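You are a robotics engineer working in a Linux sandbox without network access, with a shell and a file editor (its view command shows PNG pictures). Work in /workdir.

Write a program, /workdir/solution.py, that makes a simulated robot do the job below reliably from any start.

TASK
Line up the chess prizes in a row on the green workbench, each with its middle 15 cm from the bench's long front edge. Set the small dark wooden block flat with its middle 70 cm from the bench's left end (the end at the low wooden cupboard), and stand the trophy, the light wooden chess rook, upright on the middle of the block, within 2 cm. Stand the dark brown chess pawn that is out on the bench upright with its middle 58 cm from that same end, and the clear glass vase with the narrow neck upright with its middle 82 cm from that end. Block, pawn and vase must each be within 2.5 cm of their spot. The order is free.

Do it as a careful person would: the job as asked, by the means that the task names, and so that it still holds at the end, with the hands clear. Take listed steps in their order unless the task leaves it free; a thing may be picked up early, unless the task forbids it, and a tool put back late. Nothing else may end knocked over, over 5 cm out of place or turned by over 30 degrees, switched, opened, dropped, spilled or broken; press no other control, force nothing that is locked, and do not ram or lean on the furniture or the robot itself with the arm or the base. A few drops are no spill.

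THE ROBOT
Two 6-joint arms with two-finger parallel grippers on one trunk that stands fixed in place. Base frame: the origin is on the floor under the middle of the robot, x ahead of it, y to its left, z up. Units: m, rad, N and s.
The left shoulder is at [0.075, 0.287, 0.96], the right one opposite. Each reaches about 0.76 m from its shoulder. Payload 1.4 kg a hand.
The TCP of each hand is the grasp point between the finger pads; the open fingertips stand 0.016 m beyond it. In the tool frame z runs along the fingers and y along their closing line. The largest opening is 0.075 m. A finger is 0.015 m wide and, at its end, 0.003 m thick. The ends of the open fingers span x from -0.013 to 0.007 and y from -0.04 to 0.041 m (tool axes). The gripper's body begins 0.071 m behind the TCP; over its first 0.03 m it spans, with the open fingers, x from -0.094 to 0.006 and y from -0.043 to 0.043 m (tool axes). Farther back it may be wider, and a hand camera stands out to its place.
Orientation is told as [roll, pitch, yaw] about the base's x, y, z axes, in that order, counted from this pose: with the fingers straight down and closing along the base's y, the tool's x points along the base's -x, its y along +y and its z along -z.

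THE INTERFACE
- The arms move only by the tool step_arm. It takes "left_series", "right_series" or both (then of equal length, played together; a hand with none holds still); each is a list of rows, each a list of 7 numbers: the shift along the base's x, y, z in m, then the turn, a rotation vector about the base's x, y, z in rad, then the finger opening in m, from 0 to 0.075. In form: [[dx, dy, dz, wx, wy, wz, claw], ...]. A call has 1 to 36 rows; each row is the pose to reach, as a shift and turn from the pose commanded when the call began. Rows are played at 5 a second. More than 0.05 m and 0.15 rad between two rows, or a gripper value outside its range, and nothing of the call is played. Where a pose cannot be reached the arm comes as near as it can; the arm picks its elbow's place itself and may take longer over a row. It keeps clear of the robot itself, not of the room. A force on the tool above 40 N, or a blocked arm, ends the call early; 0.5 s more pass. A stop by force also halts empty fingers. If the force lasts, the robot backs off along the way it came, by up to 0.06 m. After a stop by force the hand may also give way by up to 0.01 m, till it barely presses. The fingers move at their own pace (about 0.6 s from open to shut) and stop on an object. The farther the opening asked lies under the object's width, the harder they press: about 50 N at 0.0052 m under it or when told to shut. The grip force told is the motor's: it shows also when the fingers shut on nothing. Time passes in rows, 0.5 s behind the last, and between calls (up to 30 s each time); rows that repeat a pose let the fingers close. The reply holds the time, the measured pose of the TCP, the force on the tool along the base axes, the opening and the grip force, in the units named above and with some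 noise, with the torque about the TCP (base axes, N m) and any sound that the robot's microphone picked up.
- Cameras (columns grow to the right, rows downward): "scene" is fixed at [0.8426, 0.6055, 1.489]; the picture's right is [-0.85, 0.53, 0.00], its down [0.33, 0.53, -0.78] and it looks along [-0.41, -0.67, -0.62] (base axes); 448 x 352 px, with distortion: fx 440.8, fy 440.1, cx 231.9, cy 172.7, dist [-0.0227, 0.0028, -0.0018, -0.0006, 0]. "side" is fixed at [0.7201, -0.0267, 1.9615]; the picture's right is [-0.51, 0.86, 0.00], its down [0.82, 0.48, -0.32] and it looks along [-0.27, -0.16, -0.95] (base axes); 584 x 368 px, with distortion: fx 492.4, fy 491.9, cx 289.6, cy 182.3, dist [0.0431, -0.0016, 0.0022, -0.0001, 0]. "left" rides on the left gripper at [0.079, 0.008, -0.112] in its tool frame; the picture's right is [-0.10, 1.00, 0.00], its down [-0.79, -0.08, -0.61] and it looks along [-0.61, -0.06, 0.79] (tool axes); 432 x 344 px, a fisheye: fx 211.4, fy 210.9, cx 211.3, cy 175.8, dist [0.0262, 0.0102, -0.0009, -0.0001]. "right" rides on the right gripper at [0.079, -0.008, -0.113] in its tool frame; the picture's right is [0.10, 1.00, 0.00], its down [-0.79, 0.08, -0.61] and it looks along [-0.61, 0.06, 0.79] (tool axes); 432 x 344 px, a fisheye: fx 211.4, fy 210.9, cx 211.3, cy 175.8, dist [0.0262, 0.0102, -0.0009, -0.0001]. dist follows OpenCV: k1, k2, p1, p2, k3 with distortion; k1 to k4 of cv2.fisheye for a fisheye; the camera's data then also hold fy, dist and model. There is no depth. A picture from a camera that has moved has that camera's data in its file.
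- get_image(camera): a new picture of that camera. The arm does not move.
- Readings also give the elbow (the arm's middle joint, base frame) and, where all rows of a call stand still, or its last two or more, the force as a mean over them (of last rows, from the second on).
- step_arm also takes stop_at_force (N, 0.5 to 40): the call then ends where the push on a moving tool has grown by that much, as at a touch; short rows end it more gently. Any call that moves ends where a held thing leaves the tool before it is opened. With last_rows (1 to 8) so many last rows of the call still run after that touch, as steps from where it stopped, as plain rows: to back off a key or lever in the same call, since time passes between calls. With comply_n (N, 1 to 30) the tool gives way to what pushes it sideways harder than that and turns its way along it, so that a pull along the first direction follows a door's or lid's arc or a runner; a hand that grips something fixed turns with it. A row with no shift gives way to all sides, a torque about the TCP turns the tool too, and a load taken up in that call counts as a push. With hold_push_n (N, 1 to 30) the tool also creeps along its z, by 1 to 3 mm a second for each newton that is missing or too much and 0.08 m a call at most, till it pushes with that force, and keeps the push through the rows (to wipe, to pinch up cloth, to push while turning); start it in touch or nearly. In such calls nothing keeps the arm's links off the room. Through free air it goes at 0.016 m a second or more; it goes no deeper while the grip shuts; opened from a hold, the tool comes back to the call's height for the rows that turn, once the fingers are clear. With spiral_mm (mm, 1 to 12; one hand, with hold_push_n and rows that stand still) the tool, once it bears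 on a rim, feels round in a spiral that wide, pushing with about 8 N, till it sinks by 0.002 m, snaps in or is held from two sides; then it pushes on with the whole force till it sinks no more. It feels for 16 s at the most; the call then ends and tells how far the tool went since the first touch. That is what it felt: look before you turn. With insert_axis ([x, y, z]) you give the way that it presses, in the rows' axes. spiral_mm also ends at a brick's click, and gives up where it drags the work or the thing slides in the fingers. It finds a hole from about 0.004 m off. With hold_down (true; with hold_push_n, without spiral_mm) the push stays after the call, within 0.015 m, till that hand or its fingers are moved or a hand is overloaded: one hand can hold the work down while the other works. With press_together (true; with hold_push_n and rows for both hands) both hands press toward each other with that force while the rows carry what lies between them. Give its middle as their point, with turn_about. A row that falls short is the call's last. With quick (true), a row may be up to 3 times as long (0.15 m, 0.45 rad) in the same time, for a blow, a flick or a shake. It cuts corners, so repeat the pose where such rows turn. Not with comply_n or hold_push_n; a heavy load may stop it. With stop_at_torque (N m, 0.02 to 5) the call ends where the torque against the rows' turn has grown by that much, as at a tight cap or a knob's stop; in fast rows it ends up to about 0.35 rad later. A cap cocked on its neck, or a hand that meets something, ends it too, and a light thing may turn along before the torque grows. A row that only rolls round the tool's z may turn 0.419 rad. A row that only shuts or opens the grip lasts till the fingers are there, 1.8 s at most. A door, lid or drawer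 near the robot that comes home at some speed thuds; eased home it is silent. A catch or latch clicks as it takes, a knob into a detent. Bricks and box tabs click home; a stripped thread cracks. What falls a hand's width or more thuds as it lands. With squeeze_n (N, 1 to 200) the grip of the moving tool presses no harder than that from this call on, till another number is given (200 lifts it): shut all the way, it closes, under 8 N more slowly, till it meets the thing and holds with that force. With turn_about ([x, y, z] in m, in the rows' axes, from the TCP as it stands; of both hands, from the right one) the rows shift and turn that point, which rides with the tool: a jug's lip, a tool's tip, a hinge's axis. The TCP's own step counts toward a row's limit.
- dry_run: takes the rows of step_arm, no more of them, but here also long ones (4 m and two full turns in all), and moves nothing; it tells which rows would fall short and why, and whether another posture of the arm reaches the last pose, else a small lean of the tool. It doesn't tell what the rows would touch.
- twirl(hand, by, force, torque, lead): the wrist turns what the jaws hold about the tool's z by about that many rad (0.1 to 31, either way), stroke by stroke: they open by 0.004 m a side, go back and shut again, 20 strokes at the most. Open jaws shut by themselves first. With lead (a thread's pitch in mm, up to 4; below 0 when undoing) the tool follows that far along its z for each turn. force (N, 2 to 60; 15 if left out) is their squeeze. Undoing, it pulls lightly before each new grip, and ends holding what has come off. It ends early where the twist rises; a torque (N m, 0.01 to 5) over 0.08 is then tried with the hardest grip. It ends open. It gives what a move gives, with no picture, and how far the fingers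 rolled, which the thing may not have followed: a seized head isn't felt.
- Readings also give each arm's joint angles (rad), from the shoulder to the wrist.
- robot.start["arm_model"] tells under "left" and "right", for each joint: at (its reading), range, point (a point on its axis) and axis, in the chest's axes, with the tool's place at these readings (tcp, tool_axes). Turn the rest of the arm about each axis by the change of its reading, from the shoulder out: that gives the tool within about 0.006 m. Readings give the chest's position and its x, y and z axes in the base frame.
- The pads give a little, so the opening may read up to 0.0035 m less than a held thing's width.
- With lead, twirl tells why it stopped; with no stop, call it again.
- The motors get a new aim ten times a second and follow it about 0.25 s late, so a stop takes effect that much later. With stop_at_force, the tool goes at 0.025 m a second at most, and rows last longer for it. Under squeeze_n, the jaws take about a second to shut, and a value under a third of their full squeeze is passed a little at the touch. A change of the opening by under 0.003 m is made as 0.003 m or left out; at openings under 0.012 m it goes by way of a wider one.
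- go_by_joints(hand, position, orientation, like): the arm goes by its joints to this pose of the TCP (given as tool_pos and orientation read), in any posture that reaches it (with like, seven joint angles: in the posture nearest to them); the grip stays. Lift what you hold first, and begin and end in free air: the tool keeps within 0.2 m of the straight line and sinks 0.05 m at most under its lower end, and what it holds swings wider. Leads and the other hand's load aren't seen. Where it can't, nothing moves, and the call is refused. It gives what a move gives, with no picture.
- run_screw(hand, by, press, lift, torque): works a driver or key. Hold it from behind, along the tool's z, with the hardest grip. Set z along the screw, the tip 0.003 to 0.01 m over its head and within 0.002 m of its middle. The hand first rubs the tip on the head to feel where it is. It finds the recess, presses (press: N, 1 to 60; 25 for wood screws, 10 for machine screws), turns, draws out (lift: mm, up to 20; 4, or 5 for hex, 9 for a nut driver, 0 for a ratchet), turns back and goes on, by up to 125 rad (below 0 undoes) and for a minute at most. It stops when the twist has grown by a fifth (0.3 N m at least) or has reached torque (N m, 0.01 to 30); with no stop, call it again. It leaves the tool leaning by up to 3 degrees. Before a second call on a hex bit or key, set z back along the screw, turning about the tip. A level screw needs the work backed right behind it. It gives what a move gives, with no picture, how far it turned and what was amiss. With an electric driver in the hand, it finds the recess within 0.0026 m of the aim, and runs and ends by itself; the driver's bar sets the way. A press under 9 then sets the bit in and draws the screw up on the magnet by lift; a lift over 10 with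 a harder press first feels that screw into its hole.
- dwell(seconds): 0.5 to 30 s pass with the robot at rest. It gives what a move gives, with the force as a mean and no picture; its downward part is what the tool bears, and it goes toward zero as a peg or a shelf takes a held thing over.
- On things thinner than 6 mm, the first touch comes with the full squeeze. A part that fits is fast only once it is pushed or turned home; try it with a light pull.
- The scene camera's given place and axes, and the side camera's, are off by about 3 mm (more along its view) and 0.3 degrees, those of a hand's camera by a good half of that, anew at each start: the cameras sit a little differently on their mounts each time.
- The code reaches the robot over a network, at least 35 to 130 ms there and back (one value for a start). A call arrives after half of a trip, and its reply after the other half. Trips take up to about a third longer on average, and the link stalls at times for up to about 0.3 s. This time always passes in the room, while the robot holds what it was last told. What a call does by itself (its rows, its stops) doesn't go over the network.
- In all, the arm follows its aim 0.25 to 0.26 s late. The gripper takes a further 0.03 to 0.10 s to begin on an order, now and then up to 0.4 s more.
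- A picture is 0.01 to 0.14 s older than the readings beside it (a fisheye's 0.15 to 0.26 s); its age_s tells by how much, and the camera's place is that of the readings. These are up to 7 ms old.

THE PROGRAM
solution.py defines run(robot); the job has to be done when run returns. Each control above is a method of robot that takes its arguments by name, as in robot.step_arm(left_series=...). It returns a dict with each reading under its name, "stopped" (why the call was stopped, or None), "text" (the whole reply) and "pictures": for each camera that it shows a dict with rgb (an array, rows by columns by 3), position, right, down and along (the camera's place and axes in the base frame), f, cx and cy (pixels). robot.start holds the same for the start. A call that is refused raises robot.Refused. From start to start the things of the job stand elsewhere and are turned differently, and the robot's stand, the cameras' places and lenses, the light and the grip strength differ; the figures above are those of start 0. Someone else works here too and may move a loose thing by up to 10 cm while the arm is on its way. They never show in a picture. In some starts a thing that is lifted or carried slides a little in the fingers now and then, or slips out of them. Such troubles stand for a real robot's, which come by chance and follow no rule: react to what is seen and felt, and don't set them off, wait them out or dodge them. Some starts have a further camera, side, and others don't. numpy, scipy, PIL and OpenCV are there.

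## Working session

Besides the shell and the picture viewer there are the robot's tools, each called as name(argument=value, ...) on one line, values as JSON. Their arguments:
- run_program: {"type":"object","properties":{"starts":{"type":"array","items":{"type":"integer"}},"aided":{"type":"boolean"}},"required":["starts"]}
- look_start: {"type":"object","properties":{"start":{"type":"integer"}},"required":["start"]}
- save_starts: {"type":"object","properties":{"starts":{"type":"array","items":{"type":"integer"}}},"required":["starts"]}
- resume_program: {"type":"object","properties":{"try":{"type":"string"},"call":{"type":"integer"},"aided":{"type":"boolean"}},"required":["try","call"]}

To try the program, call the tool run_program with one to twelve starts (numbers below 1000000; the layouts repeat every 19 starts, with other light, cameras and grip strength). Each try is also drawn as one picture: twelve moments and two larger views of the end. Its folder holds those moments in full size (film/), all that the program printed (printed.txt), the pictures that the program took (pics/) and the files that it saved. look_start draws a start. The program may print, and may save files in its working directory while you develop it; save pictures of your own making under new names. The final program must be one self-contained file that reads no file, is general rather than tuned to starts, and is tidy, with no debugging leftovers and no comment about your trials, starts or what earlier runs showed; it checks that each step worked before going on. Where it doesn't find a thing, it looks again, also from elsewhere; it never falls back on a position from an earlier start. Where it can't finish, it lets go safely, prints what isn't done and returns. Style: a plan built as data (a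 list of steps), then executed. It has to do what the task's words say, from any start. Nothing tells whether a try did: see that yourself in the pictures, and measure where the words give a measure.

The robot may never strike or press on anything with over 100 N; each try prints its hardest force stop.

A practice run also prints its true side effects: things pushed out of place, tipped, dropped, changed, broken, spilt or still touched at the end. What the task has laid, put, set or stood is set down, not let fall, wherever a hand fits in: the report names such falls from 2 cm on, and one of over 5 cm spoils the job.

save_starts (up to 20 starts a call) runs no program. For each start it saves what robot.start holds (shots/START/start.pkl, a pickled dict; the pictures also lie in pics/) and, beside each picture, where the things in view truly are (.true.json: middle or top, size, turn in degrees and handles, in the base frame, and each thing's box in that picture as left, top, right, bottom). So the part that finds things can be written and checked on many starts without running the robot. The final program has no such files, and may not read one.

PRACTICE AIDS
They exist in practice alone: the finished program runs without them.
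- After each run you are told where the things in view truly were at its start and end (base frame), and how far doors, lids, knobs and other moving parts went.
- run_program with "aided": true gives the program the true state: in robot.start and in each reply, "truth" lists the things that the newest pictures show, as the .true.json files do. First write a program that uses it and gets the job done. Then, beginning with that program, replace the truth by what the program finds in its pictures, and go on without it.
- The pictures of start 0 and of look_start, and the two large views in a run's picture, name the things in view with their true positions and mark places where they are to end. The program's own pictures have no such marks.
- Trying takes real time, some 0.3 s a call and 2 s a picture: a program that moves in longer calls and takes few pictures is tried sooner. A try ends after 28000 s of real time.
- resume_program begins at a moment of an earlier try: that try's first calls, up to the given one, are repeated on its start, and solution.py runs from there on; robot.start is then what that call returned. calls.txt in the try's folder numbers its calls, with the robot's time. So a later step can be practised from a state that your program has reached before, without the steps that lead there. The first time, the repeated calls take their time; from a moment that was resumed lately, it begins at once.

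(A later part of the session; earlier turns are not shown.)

```bash
cd /workdir && cat src/c2_belief*
```

```text
# --------------------------------------------------------------------------- the belief

DRIFT = np.array(3 * [0.002] + 3 * [0.005])
DRIFT_LENGTH = 0.2
HELD_LEEWAY = (0.0015, 0.0015, 0.0015, 0.02, 0.02, 0.02)
UNKNOWNS = {
    "front": ([0.4, 0], [0.08, 0.07]),
    "end": ([0.7], [0.1]),
    "scene": (6 * [0], 3 * [0.004] + 3 * [0.006]),
    **{side: (6 * [0], DRIFT) for side in SIDES},
    **{f"{side} joints": (6 * [0], 3 * [0.013] + 3 * [0.045]) for side in SIDES},
    **{f"{side} base": (3 * [0], 3 * [0.005]) for side in SIDES},
    **{name: (3 * [0], 3 * [1]) for name in SHAPES},
}


class Belief:
    """A Kalman filter over the bench's edges, the things' middles and the errors of hands and camera.

    A hand is off its reading by steady errors of its arm's joints and base, and by a drift as it moves.
    """

    def __init__(self, start):
        self.kinematics = {side: Kinematics(start, side) for side in SIDES}
        guesses, leeways = zip(*UNKNOWNS.values())
        self.state = np.concatenate(guesses).astype(float)
        self.spread = np.diag(np.concatenate(leeways) ** 2)
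        borders = np.cumsum([0, *map(len, guesses)])
        self.parts = {name: slice(*pair) for name, pair in zip(UNKNOWNS, itertools.pairwise(borders))}
        self.rotations = {}
        self.edges_seen = set()

    def part(self, name, state=None):
        return (self.state if state is None else state)[..., self.parts[name]]

    def linearised(self, measure, state):
        """The value and the slope of a function of the state."""
        values = measure(state + 1e-6 * np.eye(len(state) + 1, len(state), -1))
        return values[0], (values[1:] - values[0]).T / 1e-6

    def doubt(self, measure):
        """The largest standard deviation of a function of the state."""
        _, slope = self.linearised(measure, self.state)
        return np.sqrt(np.linalg.eigvalsh(slope @ self.spread @ slope.T)[-1])

    def learn(self, misfit, spread):
        """Take in that a function of the state is zero, unless that is too surprising."""
        state = self.state
        for _ in range(3):
            value, slope = self.linearised(misfit, state)
            news = -value - slope @ (self.state - state)
            weight = np.linalg.inv(slope @ self.spread @ slope.T + spread)
            gain = self.spread @ slope.T @ weight
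            state = self.state + gain @ news
        if news @ weight @ news > 20:
            return False
        kept = np.eye(len(state)) - gain @ slope
        self.state, self.spread = state, kept @ self.spread @ kept.T + gain @ spread @ gain.T
        return True

    def fade(self, name, share, towards, leeway):
        """Keep only a share of what is known about a part; the rest is a fresh guess."""
        part = self.parts[name]
        self.state[part] = share * self.state[part] + (1 - share) * towards
        self.spread[part] *= share
        self.spread[:, part] *= share
        self.spread[part, part] += (1 - share ** 2) * np.diag(np.square(leeway))

    def hand_moved(self, side, step):
        way = np.linalg.norm(step[:3]) + 0.25 * np.linalg.norm(step[3:])
        self.fade(side, np.exp(-way / DRIFT_LENGTH), 0, DRIFT)

    def drifted(self, name, pose, state=None):
        drift = self.part(name, state)
        return moved(pose, drift[..., :3], drift[..., 3:])

    def base_shift(self, side, state=None):
        """How far the whole arm is off; it makes up for what the joints' errors do to the TCP at rest."""
        made_up = self.part(f"{side} joints", state) @ self.kinematics[side].rest_jacobian[:3].T
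        return self.part(f"{side} base", state) - made_up

    def hand_error(self, side, angles, state=None):
        """The rigid motion from where these joint readings put the hand to where it is."""
        forward = self.kinematics[side].forward
        true = moved(forward(angles + self.part(f"{side} joints", state))[0], self.base_shift(side, state))
        return self.drifted(side, true, state) @ np.linalg.inv(forward(angles)[0])

    def postures(self, side, poses):
        """The joint readings that bring a hand truly to these poses, their Jacobians, and which are reached."""
        poses = moved(self.drifted(side, poses, -self.state), -self.base_shift(side))
        return self.kinematics[side].inverse(poses, self.part(f"{side} joints"))

    def read_poses(self, side, poses):
        return np.linalg.inv(self.hand_error(side, self.postures(side, poses)[0])) @ poses

    def bench(self, state=None):
        """The pose of the top's front left corner: x runs inward, -y along the front edge."""
        front, angle = np.moveaxis(self.part("front", state), -1, 0)
        corner = np.stack([front, self.part("end", state)[..., 0], np.full_like(front, BENCH_TOP)], -1)
        return pose_of(rotation=turn(np.multiply.outer(angle, UP))) @ pose_of(corner)

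    def on_bench(self, from_front, from_end):
        return place(self.bench(), np.array([[from_front, -from_end, 0]]))[0]

    def from_front(self, point):
        return (point - self.bench()[:3, 3]) @ self.bench()[:3, 0]

    def put(self, name, pose, leeway):
        """Start afresh with a thing that rests about there."""
        self.rotations[name] = pose[:3, :3]
        self.fade(name, 0, place(pose, SHAPES[name].middle[None])[0], [leeway, leeway, 0.0007])

    def forget(self, name):
        self.rotations.pop(name, None)

    @property
    def layout(self):
        """The poses of the things that are known to rest on the bench."""
        return {name: pose_of(self.part(name) - rotation @ SHAPES[name].middle, rotation)
                for name, rotation in self.rotations.items()}


class Eyes:
    """Takes pictures and brings the belief up to date with them."""

    STRIP = (0.005, 0.33)
    SURE, FAIR = 0.55, 0.25

    def __init__(self, robot, belief, arms):
        self.robot, self.belief, self.arms = robot, belief, arms
        self.mounts = {side: np.linalg.inv(arms[side].read_pose) @ camera_pose(robot.start["pictures"][side])
                       for side in SIDES}
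        self.camera = self.view = None

    def viewpoint(self, state=None):
        """Where the last picture was truly taken from."""
        if self.camera not in SIDES:
            return self.belief.drifted(self.camera, self.view.told_pose, state)
        return self.belief.hand_error(self.camera, self.arms[self.camera].angles, state) @ self.view.told_pose

    def as_viewed(self, points, state):
        """Where points that the view shows would be, if this state were the true one."""
        return place(self.viewpoint(state) @ np.linalg.inv(self.view.pose), points)

    def learn(self, misfit, spread):
        accepted = self.belief.learn(misfit, spread)
        self.view.pose = self.viewpoint()
        return accepted

    def take_picture(self, camera):
        self.camera, self.view = camera, View(self.robot.get_image(camera=camera)["pictures"][camera])
        self.view.pose = self.viewpoint()
        if camera in SIDES:
            tool = self.view.pose @ np.linalg.inv(self.mounts[camera])
            self.view = self.view.behind(place(tool, part) for part in hand_parts(self.arms[camera].width)[:3])

    def look(self, camera, at=None):
        """Take in all that a new picture shows, minding one thing most; tells what was seen."""
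        self.take_picture(camera)
        self.measure_edge("front")
        if "front" not in self.belief.edges_seen:
            return set()
        known = self.nearest_first()
        seen = {name for name in known if self.track(name, name == at)}
        seen |= {name for name in SHAPES if name not in known and self.discover(name)}
        self.measure_edge("end")
        return seen

    def look_at_held(self, side, name, grip):
        """The hand's pose in the frame of the thing that it holds, which may have slid or swung; or None."""
        self.take_picture(side)
        shape, hand = SHAPES[name], self.view.pose @ np.linalg.inv(self.mounts[side])
        view, slides = self.view_of(name, hand[:3, 3]), np.arange(-0.024, 0.0061, 0.002)[:, None] * UP
        best, most = None, self.FAIR
        for swing in (0, 0.15, -0.15, 0.3, -0.3):
            if most < 1 - 0.7 * abs(swing):
                poses = moved(hand, slides, swing * hand[:3, 1]) @ np.linalg.inv(grip)
                for sighting in (fit_outline(view, shape, poses[-4], HELD_LEEWAY), search(view, shape, poses, HELD_LEEWAY)):
                    if sighting and sighting.match - 0.7 * abs(swing) > most:
                        best, most = np.linalg.inv(sighting.pose) @ hand, sighting.match - 0.7 * abs(swing) + 0.05
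        held = hand @ np.linalg.inv(grip if best is None else best)
        self.view = self.view.behind([place(held, shape.cloud)])
        self.measure_edge("front")
        for other in self.nearest_first():
            self.track(other, other == "block", persist=False)
        return best

    def nearest_first(self):
        return sorted(self.belief.layout, key=lambda name: self.view.pixel_size(self.belief.part(name)))

    def measure_edge(self, edge):
        """Measure the bench's front edge or its left end, if the view looks down on it."""
        bench, eye = self.belief.bench(), self.view.pose[:3, 3]
        axis = ("front", "end").index(edge)
        along, inward = (bench[:3, 1], bench[:3, 0]) if edge == "front" else (bench[:3, 0], -bench[:3, 1])
        height, inside = eye[2] - BENCH_TOP, (eye - bench[:3, 3]) @ inward
        if height < 0.12 or not -0.8 * height < inside < 2.5 * height:
            return
        origin = bench[:3, 3] - (inside < 0) * BENCH_SLAB * UP
        spans = np.arange(0.02, 0.25, 0.01)
        if edge == "front":
            spans = (eye - origin) @ along + np.arange(-2 * height, 2 * height, 0.01)

        def misfit_of(points):
            def misfit(state):
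                ends, start = self.as_viewed(points, state), self.viewpoint(state)[..., None, :3, 3]
                hits = start + (ends - start) * (origin[2] - start[..., 2:]) / (ends - start)[..., 2:]
                return place(np.linalg.inv(self.belief.bench(state)), hits)[..., axis]
            return misfit

        doubt = self.belief.doubt(misfit_of(origin + spans.mean() * along[None]))
        points = find_border(self.view, origin, along, inward, spans, 0.015 + 3 * doubt)
        if points is not None:
            slants = np.linalg.norm(points - eye, axis=1) / height
            if self.learn(misfit_of(points), np.diag((0.001 + 0.6 * slants * self.view.pixel_size(points)) ** 2)):
                self.belief.edges_seen.add(edge)

    def view_of(self, name, point):
        """The view without the other things that are nearer than a point."""
        return self.view.behind(place(pose, SHAPES[other].cloud) for other, pose in without(self.belief.layout, name).items()
                                if self.view.pixel_size(self.belief.part(other)) < self.view.pixel_size(point))

    def track(self, name, minded, persist=True):
        """Look for a thing where it is believed to be; where that place is bare, everywhere."""
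        shape, pose, middle = SHAPES[name], self.belief.layout[name], self.belief.part(name)
        view, sight = self.view_of(name, middle), middle - self.view.pose[:3, 3]
        core = view.pixels(place(pose, shape.core))
        steep = -sight[2] > 0.45 * np.linalg.norm(sight)
        if view.sample(view.usable, core).mean() < 0.3 or shape.radius < 4 * view.pixel_size(middle) or not (minded or steep):
            return False
        doubt = self.belief.doubt(lambda state: self.as_viewed(middle[None], state)[..., 0, :] - self.belief.part(name, state))
        steps = np.linspace(-1, 1, 21) * min(0.008 + 3 * doubt, 0.06)
        leeway = [0.02, 0.02, 0.02, 0.04, 0.04, 0.15 if shape.square else 0.001]
        sighting = search(view, shape, moved(pose, grid(steps, steps, [0])), leeway)
        if sighting and sighting.match > self.FAIR and self.take_in(name, sighting):
            return True
        if persist and self.discover(name):
            return True
        if persist and view.sample(view.veil, core).mean() < 0.08:
            self.belief.forget(name)
        return False

    def discover(self, name):
        """Search the whole front strip of the bench for a thing."""
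        shape, others = SHAPES[name], without(self.belief.layout, name)
        bench = self.belief.bench()
        feet = place(bench, grid(np.arange(*self.STRIP, 0.005), np.arange(-0.65, 0.65, 0.005) - bench[1, 3], [0]))
        if "block" in others:
            feet[SHAPES["block"].distance(place(np.linalg.inv(others["block"]), feet)) < 1e-3, 2] += SHAPES["block"].height
        for other, pose in without(others, "block").items():
            feet = feet[np.linalg.norm(feet - pose[:3, 3], axis=1) > SHAPES[other].radius]
        sights = feet - self.view.pose[:3, 3]
        feet = feet[(shape.radius > 4 * self.view.pixel_size(feet)) & (self.view.sample(self.view.usable, self.view.pixels(feet)) > 0)
                    & (np.linalg.norm(sights, axis=1) < np.maximum(-3 * sights[:, 2], 0.3))]
        if shape.square:
            feet = feet[likeness(self.view, shape, pose_of(feet)) > 0.1]
        spins = turn(np.radians(np.arange(0, 90, 15) if shape.square else [0])[:, None] * UP)
        poses = pose_of(feet[:, None], spins).reshape(-1, 4, 4)
        leeway = [0.02, 0.02, 0.02, 0.04, 0.04, 0.3 if shape.square else 0.001]
        sighting = search(self.view, shape, poses, leeway)
        if not sighting or sighting.match < self.SURE:
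            return False
        foot = poses[np.linalg.norm(poses[:, :3, 3] - sighting.pose[:3, 3], axis=1).argmin(), :3, 3]
        self.belief.put(name, pose_of(foot, upright(sighting.pose[:3, :3])), 0.1)
        if not self.take_in(name, sighting):
            self.belief.forget(name)
        return name in self.belief.layout

    def take_in(self, name, sighting):
        middle = place(sighting.pose, SHAPES[name].middle[None])
        sight = middle[0] - self.view.pose[:3, 3]
        spread = 2 * sighting.spread + 0.015 ** 2 * np.outer(sight, sight) + (0.003 ** 2 * sight @ sight + 0.0007 ** 2) * np.eye(3)
        if not self.learn(lambda state: self.as_viewed(middle, state)[..., 0, :] - self.belief.part(name, state), spread):
            return False
        self.belief.rotations[name] = upright(sighting.pose[:3, :3])
        return True
```

```bash
cd /workdir && cat src/d_arm.py src/e_plan.py
```

```text
# ----------------------------------------------------------------------------- the arms

class Arm:
    """Moves a hand to true poses, making up for the play of its soft joints."""

    PLAY = np.array([0.003, 0.011, 0.008, 0.006, 0.004, 0.004])
    MAX_ROWS = 36
    FULLY_OPEN = 0.075

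    def __init__(self, robot, side, belief):
        self.robot, self.side, self.belief = robot, side, belief
        self.kinematics = belief.kinematics[side]
        self.reply = robot.start
        self.opening = self.FULLY_OPEN
        self.lead = np.zeros(6)

    def reading(self, name):
        return np.array(self.reply[f"{self.side}_{name}"], float)

    @property
    def read_pose(self):
        rotation = Rotation.from_euler("xyz", self.reading("orientation")).as_matrix()
        return pose_of(self.reading("tool_pos"), rotation @ np.diag([-1.0, 1.0, -1.0]))

    @property
    def angles(self):
        return self.reading("joint angles")[self.kinematics.moving]

    @property
    def pose(self):
        return self.belief.hand_error(self.side, self.angles) @ self.read_pose

    @property
    def width(self):
        return float(self.reading("gripper_width"))

    def send(self, steps, **options):
        """Play rows of shifts and turns."""
        before = self.read_pose
        rows = [[*map(float, step), self.opening] for step in steps]
        self.reply = self.robot.step_arm(**{f"{self.side}_series": rows}, **options)
        self.belief.hand_moved(self.side, motion(before, self.read_pose))
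        if self.reply["stopped"]:
            self.lead[:] = 0
            raise Trouble(f"the {self.side} arm {self.reply['stopped']}")

    def follow(self, waypoints, stride=0.025, swing=0.08):
        """Go through the waypoints, so many m and rad a row."""
        aims = self.belief.read_poses(self.side, np.array(waypoints))
        poses = along_path([self.read_pose, *aims], stride, swing)
        for piece in np.array_split(poses, 1 + len(poses) // (self.MAX_ROWS - 2)):
            start = self.read_pose
            angles, jacobians, _ = self.kinematics.inverse(np.array([start, *piece]))
            leads = [self.lead]
            for change in np.diff(angles, axis=0):
                leads.append(np.clip(leads[-1] + 2 * change, -self.PLAY, self.PLAY))
            extra = (jacobians[1:] @ (np.array(leads[1:]) - self.lead)[..., None])[..., 0]
            steps = motion(start, moved(piece, extra[:, :3], extra[:, 3:]))
            self.send([*steps, steps[-1]])
            self.lead = np.clip(leads[-1] + angles[-1] - self.angles, -self.PLAY, self.PLAY)

    def settle(self, aim, within=0.002):
        """Nudge the hand until it rests at the aim."""
        for _ in range(5):
            miss = motion(self.pose, aim)
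            if np.linalg.norm(miss[:3]) < within and np.linalg.norm(miss[3:]) < 12 * within:
                return
            self.follow([aim], stride=0.006)
        if np.linalg.norm(motion(self.pose, aim)[:3]) > within + 0.006:
            raise Trouble(f"the {self.side} hand does not get to its place")

    def touch_down(self):
        """Sink in small steps until something bears the hand, then ease off."""
        stalls = 0
        for _ in range(16):
            height = self.pose[2, 3]
            self.send(2 * [[0, 0, -0.003, 0, 0, 0]])
            stalls = stalls + 1 if height - self.pose[2, 3] < 0.0007 else 0
            if stalls == 2:
                break
        self.send(2 * [[0, 0, 0.005, 0, 0, 0]])

    def set_fingers(self, opening, **options):
        self.opening = float(opening)
        self.send(np.zeros((3, 6)), **options)


# ----------------------------------------------------------------------------- planning

LIFT = 0.012
HOVER = 0.10
STAND_OFFS = (HOVER, 0.075, 0.05, 0.025)
LEAST_GAP = 0.007
CRUISING_HEIGHT = BENCH_TOP + 0.22


@dataclass
class Transfer:
    """One step of the plan: in this layout, a hand takes a thing and stands it elsewhere.

    The grip is the hand's pose in the thing's frame, the target the thing's new pose.
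    """
    name: str
    side: str
    layout: dict
    grip: np.ndarray
    target: np.ndarray
    cost: float


@dataclass(frozen=True)
class Outlook:
    """A hand looks down on the bench from over its front edge, so far to the robot's left."""
    side: str
    leftward: float
    yaw: float = 0.0
    lean: float = 0.3


def backed(pose, distance):
    """The tool's pose drawn back along its fingers."""
    return pose @ pose_of([0, 0, -distance])


def opening_for(name):
    return min(Arm.FULLY_OPEN, SHAPES[name].grip_width + 0.04)


def crowding(gap):
    """What it costs to pass something this closely."""
    return np.where(gap < LEAST_GAP, np.inf, np.interp(gap, [LEAST_GAP, 0.018, 0.035], [6, 1.5, 0]))


def room_around(name, foot, layout):
    """How far a thing that stood there would be from the others, leaving out what it stands on."""
    beside = {other: pose for other, pose in without(layout, name).items()
              if pose[2, 3] + SHAPES[other].height > foot[2] + 0.005}
    return clearance(pose_of([foot]), SHAPES[name].cloud, beside)[0]


class Planner:
    """Chooses hands, grips, ways and the order of the transfers."""

    LEANS = np.radians(np.arange(10, 61, 5))
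    SPINS = np.radians(np.arange(0, 360, 15))

    def __init__(self, arms, belief):
        self.arms, self.belief = arms, belief
        self.strains = {}

    def spot(self, goal, layout):
        """Where the foot of the goal's thing belongs."""
        if goal.on:
            return layout[goal.on][:3, 3] + SHAPES[goal.on].height * UP
        return self.belief.on_bench(FROM_FRONT_EDGE, goal.from_end)

    def strain(self, side, poses):
        key = side, poses.round(4).tobytes()
        if key not in self.strains:
            self.strains[key] = self.arms[side].kinematics.strain(*self.belief.postures(side, poses))
        return self.strains[key]

    def outlook_pose(self, outlook):
        """The hand's pose for an outlook, drawn in and leaning more as far as its reach demands."""
        changes = np.linspace(0, 1, 16)
        positions = [self.belief.part("front")[0] + 0.03, outlook.leftward, CRUISING_HEIGHT] - np.outer(changes, [0.15, 0, 0])
        poses = tool_pose(positions, np.full(16, outlook.yaw), outlook.lean + 0.4 * changes)
        return poses[np.argmin(self.strain(outlook.side, poses) + 2 * changes)]

    def visit_costs(self, side, name, hands, others):
        """What it costs to come to each of these poses of the hand and to leave it."""
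        cloud = hand_cloud(opening_for(name))
        strain = self.strain(side, hands)
        usable = (strain < 1) & (place(hands, cloud[cloud[:, 2] < -0.02])[..., 2].min(-1) > BENCH_TOP + 0.012)
        costs = np.full(len(hands), np.inf)
        if usable.any():
            hands = hands[usable]
            passed = [hands, moved(hands, 2 * LIFT * UP), *(backed(hands, distance) for distance in STAND_OFFS)]
            gap = np.min([clearance(poses, cloud, others) for poses in passed], 0)
            heading = np.arctan2(hands[:, 1, 1], hands[:, 0, 1]) - np.pi / 2
            askew = 1 - np.cos(heading - self.arms[side].kinematics.bearing(hands[:, :3, 3]))
            costs[usable] = (crowding(gap) + 1.5 * askew + strain[usable] + self.strain(side, moved(hands, LIFT * UP))
                             + self.strain(side, backed(hands, HOVER)))
        return costs

    def transfer(self, name, layout, spot):
        """The easiest way to stand a thing on a spot, or None."""
        shape, others = SHAPES[name], without(layout, name)
        crowded = float(crowding(room_around(name, spot, layout)))
        if np.isinf(crowded) or clearance(moved(layout[name][None], LIFT * UP), shape.cloud, others)[0] < 0.002:
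            return None
        pairs = grid(self.LEANS, self.SPINS[::6] if shape.square else self.SPINS)
        grips = tool_pose(shape.grip_height * UP, pairs[:, 1], pairs[:, 0])
        pairs = grid(self.LEANS, self.SPINS)
        releases = tool_pose(spot + shape.grip_height * UP, pairs[:, 1], pairs[:, 0])
        options = []
        for side in SIDES:
            taking = self.visit_costs(side, name, layout[name] @ grips, others).reshape(len(self.LEANS), -1)
            leaving = self.visit_costs(side, name, releases, others).reshape(len(self.LEANS), -1)
            for row, lean in enumerate(self.LEANS):
                grip = grips.reshape(*taking.shape, 4, 4)[row, taking[row].argmin()]
                release = releases.reshape(*leaving.shape, 4, 4)[row, leaving[row].argmin()]
                poor_view = np.interp(lean, [0.3, 0.7, 1.05], [0, 1.2, 4])
                cost = crowded + taking[row].min() + leaving[row].min() + poor_view
                if np.isfinite(cost):
                    options.append(Transfer(name, side, layout, grip, release @ np.linalg.inv(grip), cost))
        best = None
        for option in sorted(options, key=lambda option: option.cost)[:5]:
            if best is None or option.cost < best.cost:
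                way, cost = self.carrying_way(option)
                if way is not None and (best is None or option.cost + cost < best.cost):
                    best = replace(option, cost=option.cost + cost)
        return best

    def carrying_way(self, transfer):
        """The hand's waypoints that bring a held thing over its target, as low as may be, and their cost."""
        shape = SHAPES[transfer.name]
        cloud = np.concatenate([hand_cloud(shape.grip_width), place(np.linalg.inv(transfer.grip), shape.cloud)])
        start, end = (moved(pose, LIFT * UP) @ transfer.grip for pose in (transfer.layout[transfer.name], transfer.target))
        ways = []
        for rise in (0, 0.022, 0.06):
            level = min(start[2, 3], end[2, 3]) + rise
            first, last = (moved(pose, (level - pose[2, 3]) * UP) for pose in (start, end))
            for way in self.detours(first, last, over_bench=True):
                ways.append((60 * rise, self.stepped(self.stepped(way, end)[::-1], start)[::-1]))
        return self.easiest(transfer.side, ways, cloud, without(transfer.layout, transfer.name))

    @staticmethod
    def stepped(way, end):
        """A level way led on to its end: up shortly before a higher one, straight down to a lower one."""
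        climb = end[2, 3] - way[-1][2, 3]
        if climb < 0.005:
            return way + [end] * bool(climb < -0.005)
        back = motion(way[-1], way[-2])
        back *= min(1, 0.065 / (np.linalg.norm(back[:3]) + 1e-9))
        landing = moved(way[-1], back[:3], back[3:])
        return [*way[:-1], landing, moved(landing, climb * UP), end]

    def free_way(self, side, start, end, layout):
        """The waypoints that bring an empty hand to a pose."""
        ways = []
        for rise in (0, 0.06, 0.12):
            drawn_back = [backed(pose, rise) for pose in (start, end)]
            raised = [moved(pose, np.clip(CRUISING_HEIGHT - pose[2, 3], 0, rise + 0.05) * UP) for pose in (start, end)]
            for extra, (first, last) in ((3 * rise, drawn_back), (2 * rise, raised)):
                ways += [(extra, [start, *way, end]) for way in self.detours(first, last, over_bench=False)]
        way, _ = self.easiest(side, ways, hand_cloud(self.arms[side].opening), layout, spare=0.015)
        if way is None:
            raise Trouble(f"the {side} hand has no free way")
        return way[1:]

    def detours(self, start, end, over_bench):
        """The straight way, and ways that bend aside once or twice."""
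        step = motion(start, end)
        aside = np.cross(UP, step[:3]) / (np.linalg.norm(step[:2]) + 1e-9)
        ways = [[start, end]]
        for offset in (0.04, -0.04, 0.08, -0.08, 0.12, -0.12, 0.17, -0.17):
            for shares in ((0.5,), (0.2,), (0.8,), (0.1, 0.9)):
                bends = [moved(start, share * step[:3] + offset * aside, share * step[3:]) for share in shares]
                if not over_bench or all(0.04 < self.belief.from_front(bend[:3, 3]) < 0.23 for bend in bends):
                    ways.append([start, *bends, end])
        return ways

    def easiest(self, side, ways, cloud, layout, spare=0.0):
        """Of ways with a surcharge each, the cheapest that is clear and within reach."""
        def length(way):
            return np.linalg.norm(np.diff(np.array(way)[:, :3, 3], axis=0), axis=1).sum()

        best, least = None, np.inf
        for cost, way in sorted(((extra + 3 * length(way), way) for extra, way in ways), key=lambda pair: pair[0]):
            if cost >= least:
                break
            poses = along_path(way, 0.015, 0.1)
            gap = clearance(poses, cloud, layout)
            from_ends = np.linalg.norm(poses[:, None, :3, 3] - np.array(way)[[0, -1], :3, 3], axis=-1).min(1)
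            cost += crowding(gap - spare + np.interp(from_ends, [0, 0.05], [spare + 0.008, 0])).max()
            if cost < least:
                cost += self.strain(side, poses[::-3]).max()
                if cost < least:
                    best, least = way, cost
        return best, least

    def in_order(self, goals, layout):
        """One transfer for each goal, in their easiest order; None if there is no such order."""
        known = {}

        def search_on(remaining, layout):
            if not remaining:
                return []
            if remaining not in known:
                plans = []
                for goal in remaining:
                    if any(other.name == goal.on for other in remaining):
                        continue
                    first = self.transfer(goal.name, layout, self.spot(goal, layout))
                    rest = first and search_on(tuple(other for other in remaining if other != goal),
                                               {**layout, goal.name: first.target})
                    if rest is not None:
                        plans.append([first, *rest])
                known[remaining] = min(plans, key=lambda plan: sum(step.cost for step in plan), default=None)
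            return known[remaining]

        return search_on(tuple(goals), layout)

    def spare_spots(self, name, layout):
        """Free places off the row, the nearest first."""
        row = [goal.from_end for goal in JOB if goal.from_end]
        spots = [self.belief.on_bench(from_front, from_end) for from_front in (0.055, 0.1, 0.15)
                 for from_end in np.arange(min(row) - 0.24, max(row) + 0.25, 0.06)
                 if np.hypot(from_front - FROM_FRONT_EDGE, np.abs(from_end - np.array(row)).min()) > 0.1]
        spots = [spot for spot in spots if room_around(name, spot, layout) > 0.04]
        return sorted(spots, key=lambda spot: np.linalg.norm(spot - layout[name][:3, 3]))

    def plan(self, goals, layout):
        """The transfers that reach the goals, if need be with a thing set aside first; else as many as can be."""
        self.strains.clear()
        plan = self.in_order(goals, layout)
        if plan is not None:
            return plan
        for goal in sorted(JOB, key=lambda goal: goal not in goals):
            for spot in self.spare_spots(goal.name, layout)[:4] if goal.name in layout else ():
                first = self.transfer(goal.name, layout, spot)
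                rest = first and self.in_order([other for other in JOB if other in goals or other == goal],
                                               {**layout, goal.name: first.target})
                if rest:
                    return [first, *rest]
        singles = (self.in_order([goal], layout) for goal in goals if all(other.name != goal.on for other in goals))
        return next(filter(None, singles), [])
```

```bash
cd /workdir && cat src/f_work.py dev.py && cat replay.py res.py ov.py show.py && ls runs
```

```text
# ---------------------------------------------------------------------------- the doing

FIRST_SURVEY = (Outlook("left", 0.08, -0.35), Outlook("left", 0.28), Outlook("left", 0.45, 0.1), Outlook("left", 0.6, 0.3),
                Outlook("right", -0.08, 0.35), Outlook("right", -0.3))
OTHER_SURVEY = (Outlook("left", 0.58, 0.5, 0.45), Outlook("left", 0.4, -0.3), Outlook("left", 0.18, 0.2, 0.5),
                Outlook("right", -0.02, 0.1, 0.45), Outlook("right", -0.2, 0.5, 0.5), Outlook("right", -0.42, -0.3, 0.45))
LAST_SURVEY = (Outlook("left", 0.42, 0.1), Outlook("left", 0.3, -0.3), Outlook("left", 0.08, -0.35), Outlook("right", -0.08, 0.35))
PARKED = {side: tool_pose([0.27, 0.42 * sign, CRUISING_HEIGHT], 0.45 * sign, 0.3) for side, sign in zip(SIDES, (1, -1))}
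SQUEEZE = 25
MOST_ROUNDS = 14


def apart(pose, other):
    return np.linalg.norm(pose[:3, 3] - other[:3, 3])


class Handling:
    """Carries out one transfer."""

    def __init__(self, worker, transfer):
        self.worker, self.transfer = worker, transfer
        self.belief, self.eyes, self.planner = worker.belief, worker.eyes, worker.planner
        self.name, self.shape = transfer.name, SHAPES[transfer.name]
        self.side, self.arm = transfer.side, worker.arms[transfer.side]
        self.grip = self.first_grip = None
        self.resting_place = None

    def run(self):
        try:
            self.approach()
            self.grasp()
            self.carry()
        finally:
            try:
                if self.grip is not None:
                    self.set_down()
            finally:
                self.withdraw()

    @property
    def held_pose(self):
        return self.arm.pose @ np.linalg.inv(self.grip)

    def sight(self):
        """Look, and tell the hand's pose for the grip, provided that all stands as planned."""
        seen = self.eyes.look(self.side, at=self.name)
        self.worker.check_layout(self.transfer.layout)
        now, planned = self.belief.layout[self.name], self.transfer.layout[self.name]
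        if self.shape.square and np.linalg.norm(motion(planned, now)[3:]) > 0.3:
            raise Trouble(f"the {self.name} is turned")
        return pose_of(now[:3, 3], (now if self.shape.square else planned)[:3, :3]) @ self.transfer.grip, self.name in seen

    def approach(self):
        """Come up to the thing along the fingers, looking again at every step."""
        self.arm.opening = opening_for(self.name)
        aim = self.transfer.layout[self.name] @ self.transfer.grip
        self.worker.go(self.side, backed(aim, HOVER))
        for stand_off in (*STAND_OFFS[1:], 0):
            aim, seen = self.sight()
            if not seen and stand_off < 0.03:
                self.belief.forget(self.name)
                raise Trouble(f"the {self.name} is not to be seen between the fingers")
            self.arm.follow([backed(aim, stand_off)], stride=0.01)
        for _ in range(3):
            aim, _ = self.sight()
            if apart(aim, self.arm.pose) < 0.003:
                break
            self.arm.settle(aim)

    def grasp(self):
        standing = self.belief.layout[self.name]
        self.arm.set_fingers(0, squeeze_n=SQUEEZE)
        if abs(self.arm.width - self.shape.grip_width) > 0.006:
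            raise Trouble(f"the fingers did not close on the {self.name} as they should")
        hand = self.arm.pose
        centred = moved(standing, hand[:3, 1] * (hand[:3, 1] @ (hand[:3, 3] - standing[:3, 3])))
        self.grip = np.linalg.inv(centred) @ hand
        self.resting_place = pose_of(centred[:3, 3] * [1, 1, 0] + standing[2, 3] * UP, centred[:3, :3])
        self.belief.forget(self.name)
        self.grip = self.first_grip = self.seen_grip()

    def seen_grip(self):
        """The grip as the hand's camera shows it; the one so far if it shows none."""
        grip = self.eyes.look_at_held(self.side, self.name, self.grip)
        return self.grip if grip is None else grip

    def check_hold(self):
        """Follow the thing if it has slid in the fingers; tells whether it needs a new grip."""
        if self.arm.width < 0.005:
            raise Trouble(f"the {self.name} slipped out")
        grip = self.seen_grip()
        if apart(np.linalg.inv(grip), np.linalg.inv(self.grip)) > 0.004:
            self.grip = grip
        return apart(np.linalg.inv(self.grip), np.linalg.inv(self.first_grip)) > 0.008

    def carry(self):
        """Bring the thing over its target in short legs, a finger's breadth over what is under it."""
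        transfer = self.transfer
        way, _ = self.planner.carrying_way(transfer)
        if way is None:
            raise Trouble(f"there is no free way for the {self.name}")
        stations = np.array(way) @ np.linalg.inv(transfer.grip)
        stations[0] = moved(self.resting_place, (stations[0][2, 3] - transfer.layout[self.name][2, 3]) * UP)
        for station in [stations[0], *along_path(stations, 0.05, 0.3)]:
            self.arm.follow([station @ self.grip], stride=0.01, swing=0.05)
            self.arm.settle(station @ self.grip, within=0.004)
            grip, slid = self.grip, self.check_hold()
            if self.grip is not grip:
                self.arm.settle(station @ self.grip, within=0.004)
            below = pose_of(station[:3, 3] * [1, 1, 0] + BENCH_TOP * UP, station[:3, :3])
            if room_around(self.name, below[:3, 3], self.belief.layout) > LEAST_GAP:
                self.resting_place = below
                if slid and apart(below, transfer.target) > 0.001:
                    raise Trouble(f"the {self.name} slid in the fingers")
        self.resting_place = self.worker.refreshed(transfer)

    def set_down(self):
        """Lower the thing on its resting place until the hand is borne; a thing that is gone is noted there."""
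        arm, rest = self.arm, self.resting_place
        if arm.width < 0.005:
            self.belief.put(self.name, pose_of(self.held_pose[:3, 3] * [1, 1, 0] + BENCH_TOP * UP, rest[:3, :3]), 0.015)
            return
        try:
            over = moved(rest, max(self.held_pose[2, 3] - rest[2, 3], 0.004) * UP) @ self.grip
            arm.settle(over)
            arm.follow([moved(rest, 0.003 * UP) @ self.grip], stride=0.005)
        finally:
            arm.touch_down()
            self.belief.put(self.name, pose_of(self.held_pose[:3, 3] * [1, 1, 0] + rest[2, 3] * UP, upright(self.held_pose[:3, :3])), 0.005)

    def withdraw(self):
        """Open, back off along the fingers and see how the thing stands."""
        self.arm.set_fingers(opening_for(self.name))
        start = self.arm.pose
        for stand_off in (0.03, HOVER) if start[2, 3] < CRUISING_HEIGHT - 0.03 else ():
            self.arm.follow([backed(start, stand_off)], stride=0.012)
            self.eyes.look(self.side, at=self.name)


class Worker:
    """Surveys, plans and carries out the plan until the job is seen to be done."""

    def __init__(self, robot):
        self.robot, self.belief = robot, Belief(robot.start)
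        self.arms = {side: Arm(robot, side, self.belief) for side in SIDES}
        self.eyes = Eyes(robot, self.belief, self.arms)
        self.planner = Planner(self.arms, self.belief)

    def go(self, side, aim):
        arm = self.arms[side]
        arm.follow(self.planner.free_way(side, arm.pose, aim, self.belief.layout), stride=0.04, swing=0.12)

    def park(self, *sides):
        for side in sides:
            if apart(self.arms[side].pose, PARKED[side]) > 0.03:
                self.go(side, PARKED[side])

    def survey(self, outlooks):
        """Look from the fixed camera and from these outlooks; tells what was seen."""
        self.park(*SIDES)
        seen = self.eyes.look("scene")
        for side, group in itertools.groupby(outlooks, key=lambda outlook: outlook.side):
            self.arms[side].opening = Arm.FULLY_OPEN
            for outlook in group:
                self.go(side, self.planner.outlook_pose(outlook))
                seen |= self.eyes.look(side)
            self.park(side)
        return seen

    def missing(self):
        """What the job needs and the pictures have not shown."""
        edges = [f"bench's {edge} edge" for edge in ("front", "end") if edge not in self.belief.edges_seen]
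        return edges + [name for name in SHAPES if name not in self.belief.layout]

    def open_goals(self, share):
        """The goals that are missed by more than a share of their tolerance, or rest on such a one."""
        layout, goals = self.belief.layout, []
        for goal in JOB:
            if (len(self.belief.edges_seen) < 2 or goal.name not in layout or any(other.name == goal.on for other in goals)
                    or np.linalg.norm(layout[goal.name][:3, 3] - self.planner.spot(goal, layout)) > share * goal.tolerance):
                goals.append(goal)
        return goals

    def check_layout(self, planned):
        for name, pose in planned.items():
            if name not in self.belief.layout or apart(self.belief.layout[name], pose) > 0.015:
                raise Trouble(f"the {name} is not where it was")

    def refreshed(self, transfer):
        """The transfer's target, moved along with its goal's spot by what has been seen since it was planned."""
        goal = next(goal for goal in JOB if goal.name == transfer.name)
        spot = self.planner.spot(goal, {**transfer.layout, **self.belief.layout})
        near = np.linalg.norm(spot - transfer.target[:3, 3]) < 0.03
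        return pose_of(spot, transfer.target[:3, :3]) if near else transfer.target

    def round(self):
        """Plan from what is known and carry the plan out; tells whether there may be more to do."""
        for outlooks in (FIRST_SURVEY, OTHER_SURVEY):
            if self.missing():
                self.survey(outlooks)
        layout, goals = self.belief.layout, self.open_goals(0.6)
        if not goals:
            for name in set(SHAPES) - self.survey(LAST_SURVEY):
                self.belief.forget(name)
            return bool(self.open_goals(0.6))
        doable = [goal for goal in goals if {goal.name, goal.on or goal.name} <= set(layout)]
        plan = self.planner.plan(doable, layout) if len(self.belief.edges_seen) == 2 else []
        for transfer in plan:
            self.survey(())
            self.check_layout(transfer.layout)
            Handling(self, transfer).run()
        return bool(plan)

    def work(self):
        for _ in range(MOST_ROUNDS):
            try:
                if not self.round():
                    break
            except (Trouble, self.robot.Refused) as trouble:
                print(f"Looking and planning anew: {trouble}")
        try:
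            self.park(*SIDES)
        except (Trouble, self.robot.Refused) as trouble:
            print(f"The hands are not parked: {trouble}")
        for thing in self.missing():
            print(f"Not found: the {thing}")
        for goal in self.open_goals(1):
            print(f"Not done: the {goal.name} is not in its place")
        if not self.open_goals(1):
            print("Done: block, rook, pawn and vase stand in their places.")


def run(robot):
    Worker(robot).work()


# ======================================================================= development only
import pickle, time, traceback
TRUE_NAMES={'walnut plinth':'block','chess rook':'rook','chess pawn':'pawn','bud vase':'vase'}
np.set_printoptions(precision=1,suppress=True,linewidth=200)
_dbg=[]; _th={}; _rec=[None]
def dprint(*a): _dbg.append(' '.join(map(str,a)))
class Recorder:
    def __init__(s,robot):
        s._r=robot; s.start=robot.start; s.Refused=robot.Refused; s.log=[('start',robot.start)]; s.tag=''; s.take(robot.start)
    def take(s,r):
        for t in r.get('truth') or []: _th[TRUE_NAMES.get(t['name'],t['name'])]=t
    def __getattr__(s,n):
        def f(**kw):
            r=getattr(s._r,n)(**kw); s.log.append((s.tag,dict(r,_call=n,_args=kw))); s.take(r)
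            return r
        return f
def _terr(b,n):
    if n not in _th or n not in b.layout: return ''
    return str(((b.part(n)-_th[n]['centre'])*1000).round().astype(int))
def _berr(b):
    if 'workbench front strip' not in _th: return (b.on_bench(.15,.7)*1000).round()
    t=_th['workbench front strip']['top']; return ((b.on_bench(.15,.7)-[t[0]+.03,t[1]+.2,.8])*1000).round()[:2]
def _wrap(cls,name,after=None,before=None):
    f=getattr(cls,name)
    def g(s,*a,**k):
        if before: before(s,*a,**k)
        r=f(s,*a,**k)
        if after: after(s,r,*a,**k)
        return r
    setattr(cls,name,g)
_ms=[]
_search=search
def search(view,shape,poses,leeway):
    r=_search(view,shape,poses,leeway); n=[k for k in SHAPES if SHAPES[k] is shape][0]
    _ms.append('%s%s:%s'%(n[0],'' if len(poses)==441 else 'H' if len(poses)==16 else '*','-' if r is None else '%.2f'%r.match)); return r
def _snap(s,*a,**k):
    R=_rec[0]; R.log[-1][1]['_belief']=(s.belief.state.copy(),s.belief.spread.astype(np.float32),dict(s.belief.rotations),set(s.belief.edges_seen))
_wrap(Eyes,'take_picture',lambda s,r,*a:_snap(s))
def _alook(s,r,camera,at=None):
    b=s.belief; _rec[0].log[-1][1]['_pose']=s.view.pose
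    dprint(len(_rec[0].log)-1,'look',camera,' '.join(_ms),'|',' '.join(n[0]+_terr(b,n) for n in sorted(r)),'| bench',_berr(b),np.degrees(b.part(camera+' joints')) if camera in SIDES else ''); _ms.clear()
_wrap(Eyes,'look',_alook)
def _aheld(s,r,side,name,grip):
    _rec[0].log[-1][1].update(_pose=s.view.pose,_grip=grip,_name=name); hand=s.arms[side].pose; t=_th.get(name)
    d=None if r is None else motion(hand@np.linalg.inv(grip),hand@np.linalg.inv(r))
    own=hand@np.linalg.inv(grip)
    dprint(len(_rec[0].log)-1,'held',' '.join(_ms),'w %.1f'%(s.arms[side].width*1000),'change',None if d is None else ((d[:3]*1000).round(),np.degrees(d[3:]).round()),'z %.0f'%(own[2,3]*1000-800),
           ('true dz %.0f dxy %s tilt %s'%(t['foot_top_z'][0]*1000-800,((place(own,SHAPES[name].middle[None])[0]-t['centre'])*1000).round()[:2],t['tilt'])) if t else ''); _ms.clear()
_wrap(Eyes,'look_at_held',_aheld)
def _d(s):
    g=s.layout[s.name]@s.grip; r=s.target@s.grip; y=lambda g:np.degrees(np.arctan2(-g[0,1],g[1,1]))
    return '%s %s L%.0f y%.0f>%.0f c%.1f'%(s.name,s.side[0],np.degrees(np.arccos(-g[2,2])),y(g),y(r),s.cost)
_wrap(Planner,'plan',lambda s,r,*a:dprint('PLAN',' | '.join(map(_d,r))))
def _tagger(ph):
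    def f(s,*a):
        _rec[0].tag=ph+' '+s.name; dprint('--',ph,s.name,'t',s.arm.reply['time_s'])
    return f
for _p in ('approach','grasp','carry','set_down','withdraw'): _wrap(Handling,_p,before=_tagger(_p))
def _sv(s,o): _rec[0].tag='survey'
_wrap(Worker,'survey',before=_sv)
def _note(s,kind,*a): _rec[0].log[-1][1].setdefault('_meas',[]).append((kind,*a))
def _ti(s,name,sg):
    T=np.linalg.inv(s.view.pose); _note(s,'thing',name,place(T@sg.pose,SHAPES[name].middle[None])[0],T[:3,:3]@sg.spread@T[:3,:3].T,sg.match,(T@sg.pose)[:3,2])
_wrap(Eyes,'take_in',before=_ti)
_fb=find_border
def find_border(view,origin,along,inward,spans,leeway):
    r=_fb(view,origin,along,inward,spans,leeway)
    if r is not None: _note(None,'front' if abs(along[1])>.5 else 'end',place(np.linalg.inv(view.pose),r),origin[2])
    return r
_print=print
def print(*a): dprint('PRINT',*a); _print(*a)
def run(robot):
    R=_rec[0]=Recorder(robot); t0=time.process_time()
    try: Worker(R).work()
    except Exception: dprint(traceback.format_exc()); _print(traceback.format_exc()[-600:])
    finally:
        dprint('cpu',time.process_time()-t0)
        pickle.dump(R.log,open('log.pkl','wb')); open('dbg.txt','w').write('\n'.join(_dbg)+'\n')
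# feed logged pictures through Eyes
import sys,types,pickle
exec(open('solution.py').read())
run_=sys.argv[1]; N=int(sys.argv[2])
L=pickle.load(open(run_+'/log.pkl','rb'))
class Fake:
    start=L[0][1]; Refused=RuntimeError
    def get_image(s,camera): return s.cur
F=Fake(); R=_rec[0]=Recorder(F); W=Worker(R)
for n,(tag,r) in enumerate(L[1:N],1):
    if 'left_tool_pos' in r:
        for a in W.arms.values():
            b=a.read_pose; a.reply=r; W.belief.hand_moved(a.side,motion(b,a.read_pose))
    elif r.get('pictures'):
        F.cur=r; t=time.time(); W.eyes.look(r['_args']['camera'],at=(tag.split()+[''])[1]); _print(n,tag,_dbg[-1],'%.2fs'%(time.time()-t))
# short look at a batch of runs
import sys,glob,re,pickle,numpy as np
TN={'walnut plinth':'block','chess rook':'rook','chess pawn':'pawn','bud vase':'vase'}
for d in sorted(glob.glob('runs/%s_start*'%sys.argv[1]),key=lambda d:int(d.split('start')[1])):
    t=open(d+'/dbg.txt').read().split('\n'); th={}
    for _,r in pickle.load(open(d+'/log.pkl','rb')):
        for x in r.get('truth') or []: th[TN.get(x['name'],x['name'])]=x
    e=''
    if th:
        s=th['workbench front strip']['top']; c={k:np.array(th[k]['centre']) for k in TN.values()}
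        g={'block':[s[0]+.03,s[1]+.2,.81],'pawn':[s[0]+.03,s[1]+.32,.824],'vase':[s[0]+.03,s[1]+.08,.875],'rook':c['block']+[0,0,.038]}
        e=' '.join('%s(%d,%d)%s'%(k[0],*((c[k]-g[k])[:2]*1000).round(),'!Z' if abs((c[k]-g[k])[2])>.003 else '') for k in c)
    low=[float(m.group(1)) for l in t for m in [re.search(r' z (1\d|3\d) true dz (-?\d+)',l) and re.search(r'true dz (-?\d+)',l)] if m]
    print(d[5:],e,'lowest carry',min(low,default=None),t[-2][:9],'|',re.sub(r' y\S+','',([l for l in t if l.startswith('PLAN')]+[''])[0][5:]))
    for l in t:
        if re.match('PRINT (?!Done)|Traceback|.*Error',l): print('    ',l[:150])
# overlay: ov.py RUN name idx...
import sys,pickle,types
exec(open('core.py').read())
from mont import mont
L=pickle.load(open(sys.argv[1]+'/log.pkl','rb')); name=sys.argv[2]; ims=[]
TN={'block':'walnut plinth','rook':'chess rook','pawn':'chess pawn','vase':'bud vase'}
st=L[0][1]; b=Belief(st); rb=types.SimpleNamespace(start=st); arms={s:Arm(rb,s,b) for s in SIDES}; E=Eyes(rb,b,arms); sh=SHAPES[name]
for n in map(int,sys.argv[3:]):
    r=L[n][1]; (c,p),=r['pictures'].items(); b.state,b.spread,b.rotations,_=r['_belief']
    last=[x for _,x in L[:n] if 'left_tool_pos' in x][-1]
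    for a in arms.values(): a.reply=last
    rb.get_image=lambda camera:r; E.take_picture(c); v=E.view
    if '_grip' in r: T=v.pose@np.linalg.inv(E.mounts[c])@np.linalg.inv(r['_grip'])
    elif name in b.layout: T=b.layout[name]
    else:
        t=[t for _,x in L[:n+1] for t in x.get('truth') or [] if t['name']==TN[name]][-1]; T=pose_of([*t['centre'][:2],t['foot_top_z'][0]],turn([0,0,np.radians(t['yaw'])]))
    v=E.view_of(name,place(T,sh.middle[None])[0])
    s=fit_outline(v,sh,T,[.01,.01,.01,.04,.04,.1 if sh.square else .001]); P,px,nn=outline(v,sh,s.pose); off,w=v.edges(px,nn,3,sh.glass)
    c0=px.mean(0); k=270/np.ptp(px,axis=0).max(); M=np.array([[k,0,200-c0[0]*k],[0,k,200-c0[1]*k]])
    im=cv2.warpAffine(np.clip(p['rgb']*1.3,0,255).astype(np.uint8),M,(400,400),flags=cv2.INTER_CUBIC); u=cv2.warpAffine(v.usable,M,(400,400))<0.5
    im[u]=(im[u]*0.7+[0,0,60]).astype(np.uint8); f=lambda q:tuple((q*k+M[:,2]).round().astype(int))
    for q,o,ww,m in zip(px,off,w,nn):
        cv2.circle(im,f(q),1,(255,255,255),-1)
        if ww: cv2.circle(im,f(q+o*m),2,(255,0,0) if ww==1 else (255,255,0),-1)
    cv2.putText(im,'%d m%.2f l%.2f'%(n,s.match,likeness(v,sh,s.pose[None])[0]),(5,20),0,0.6,(255,255,0),2); ims.append(im)
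mont(ims,4,'v/p.png')
import pickle,sys,cv2,re
from mont import mont
L=pickle.load(open(sys.argv[1]+'/log.pkl','rb')); pat=sys.argv[2]; k=float(sys.argv[3]) if len(sys.argv)>3 else 1
ims=[]
for n,(tag,r) in enumerate(L):
    for c,p in r.get('pictures',{}).items():
        if re.search(pat,f'{n}:{tag}:{c}'):
            im=p['rgb'].copy()
            if k!=1: im=cv2.resize(im[60:260,110:330],None,fx=k,fy=k,interpolation=cv2.INTER_CUBIC)
            cv2.putText(im,f'{n} {tag}',(5,20),0,0.6,(255,255,0),2); ims.append(im)
mont(ims,4,'v/p.png')
002_start0
003_start0
004_start0
005_start1
005_start12
005_start15
005_start2
005_start4
005_start5
005_start7
005_start9
007_start0
007_start1
007_start7
008_start2
008_start3
008_start4
008_start5
008_start6
008_start7
008_start8
008_start9
009_start10
009_start11
009_start12
009_start13
009_start14
009_start15
009_start16
009_start17
009_start18
009_start6
```

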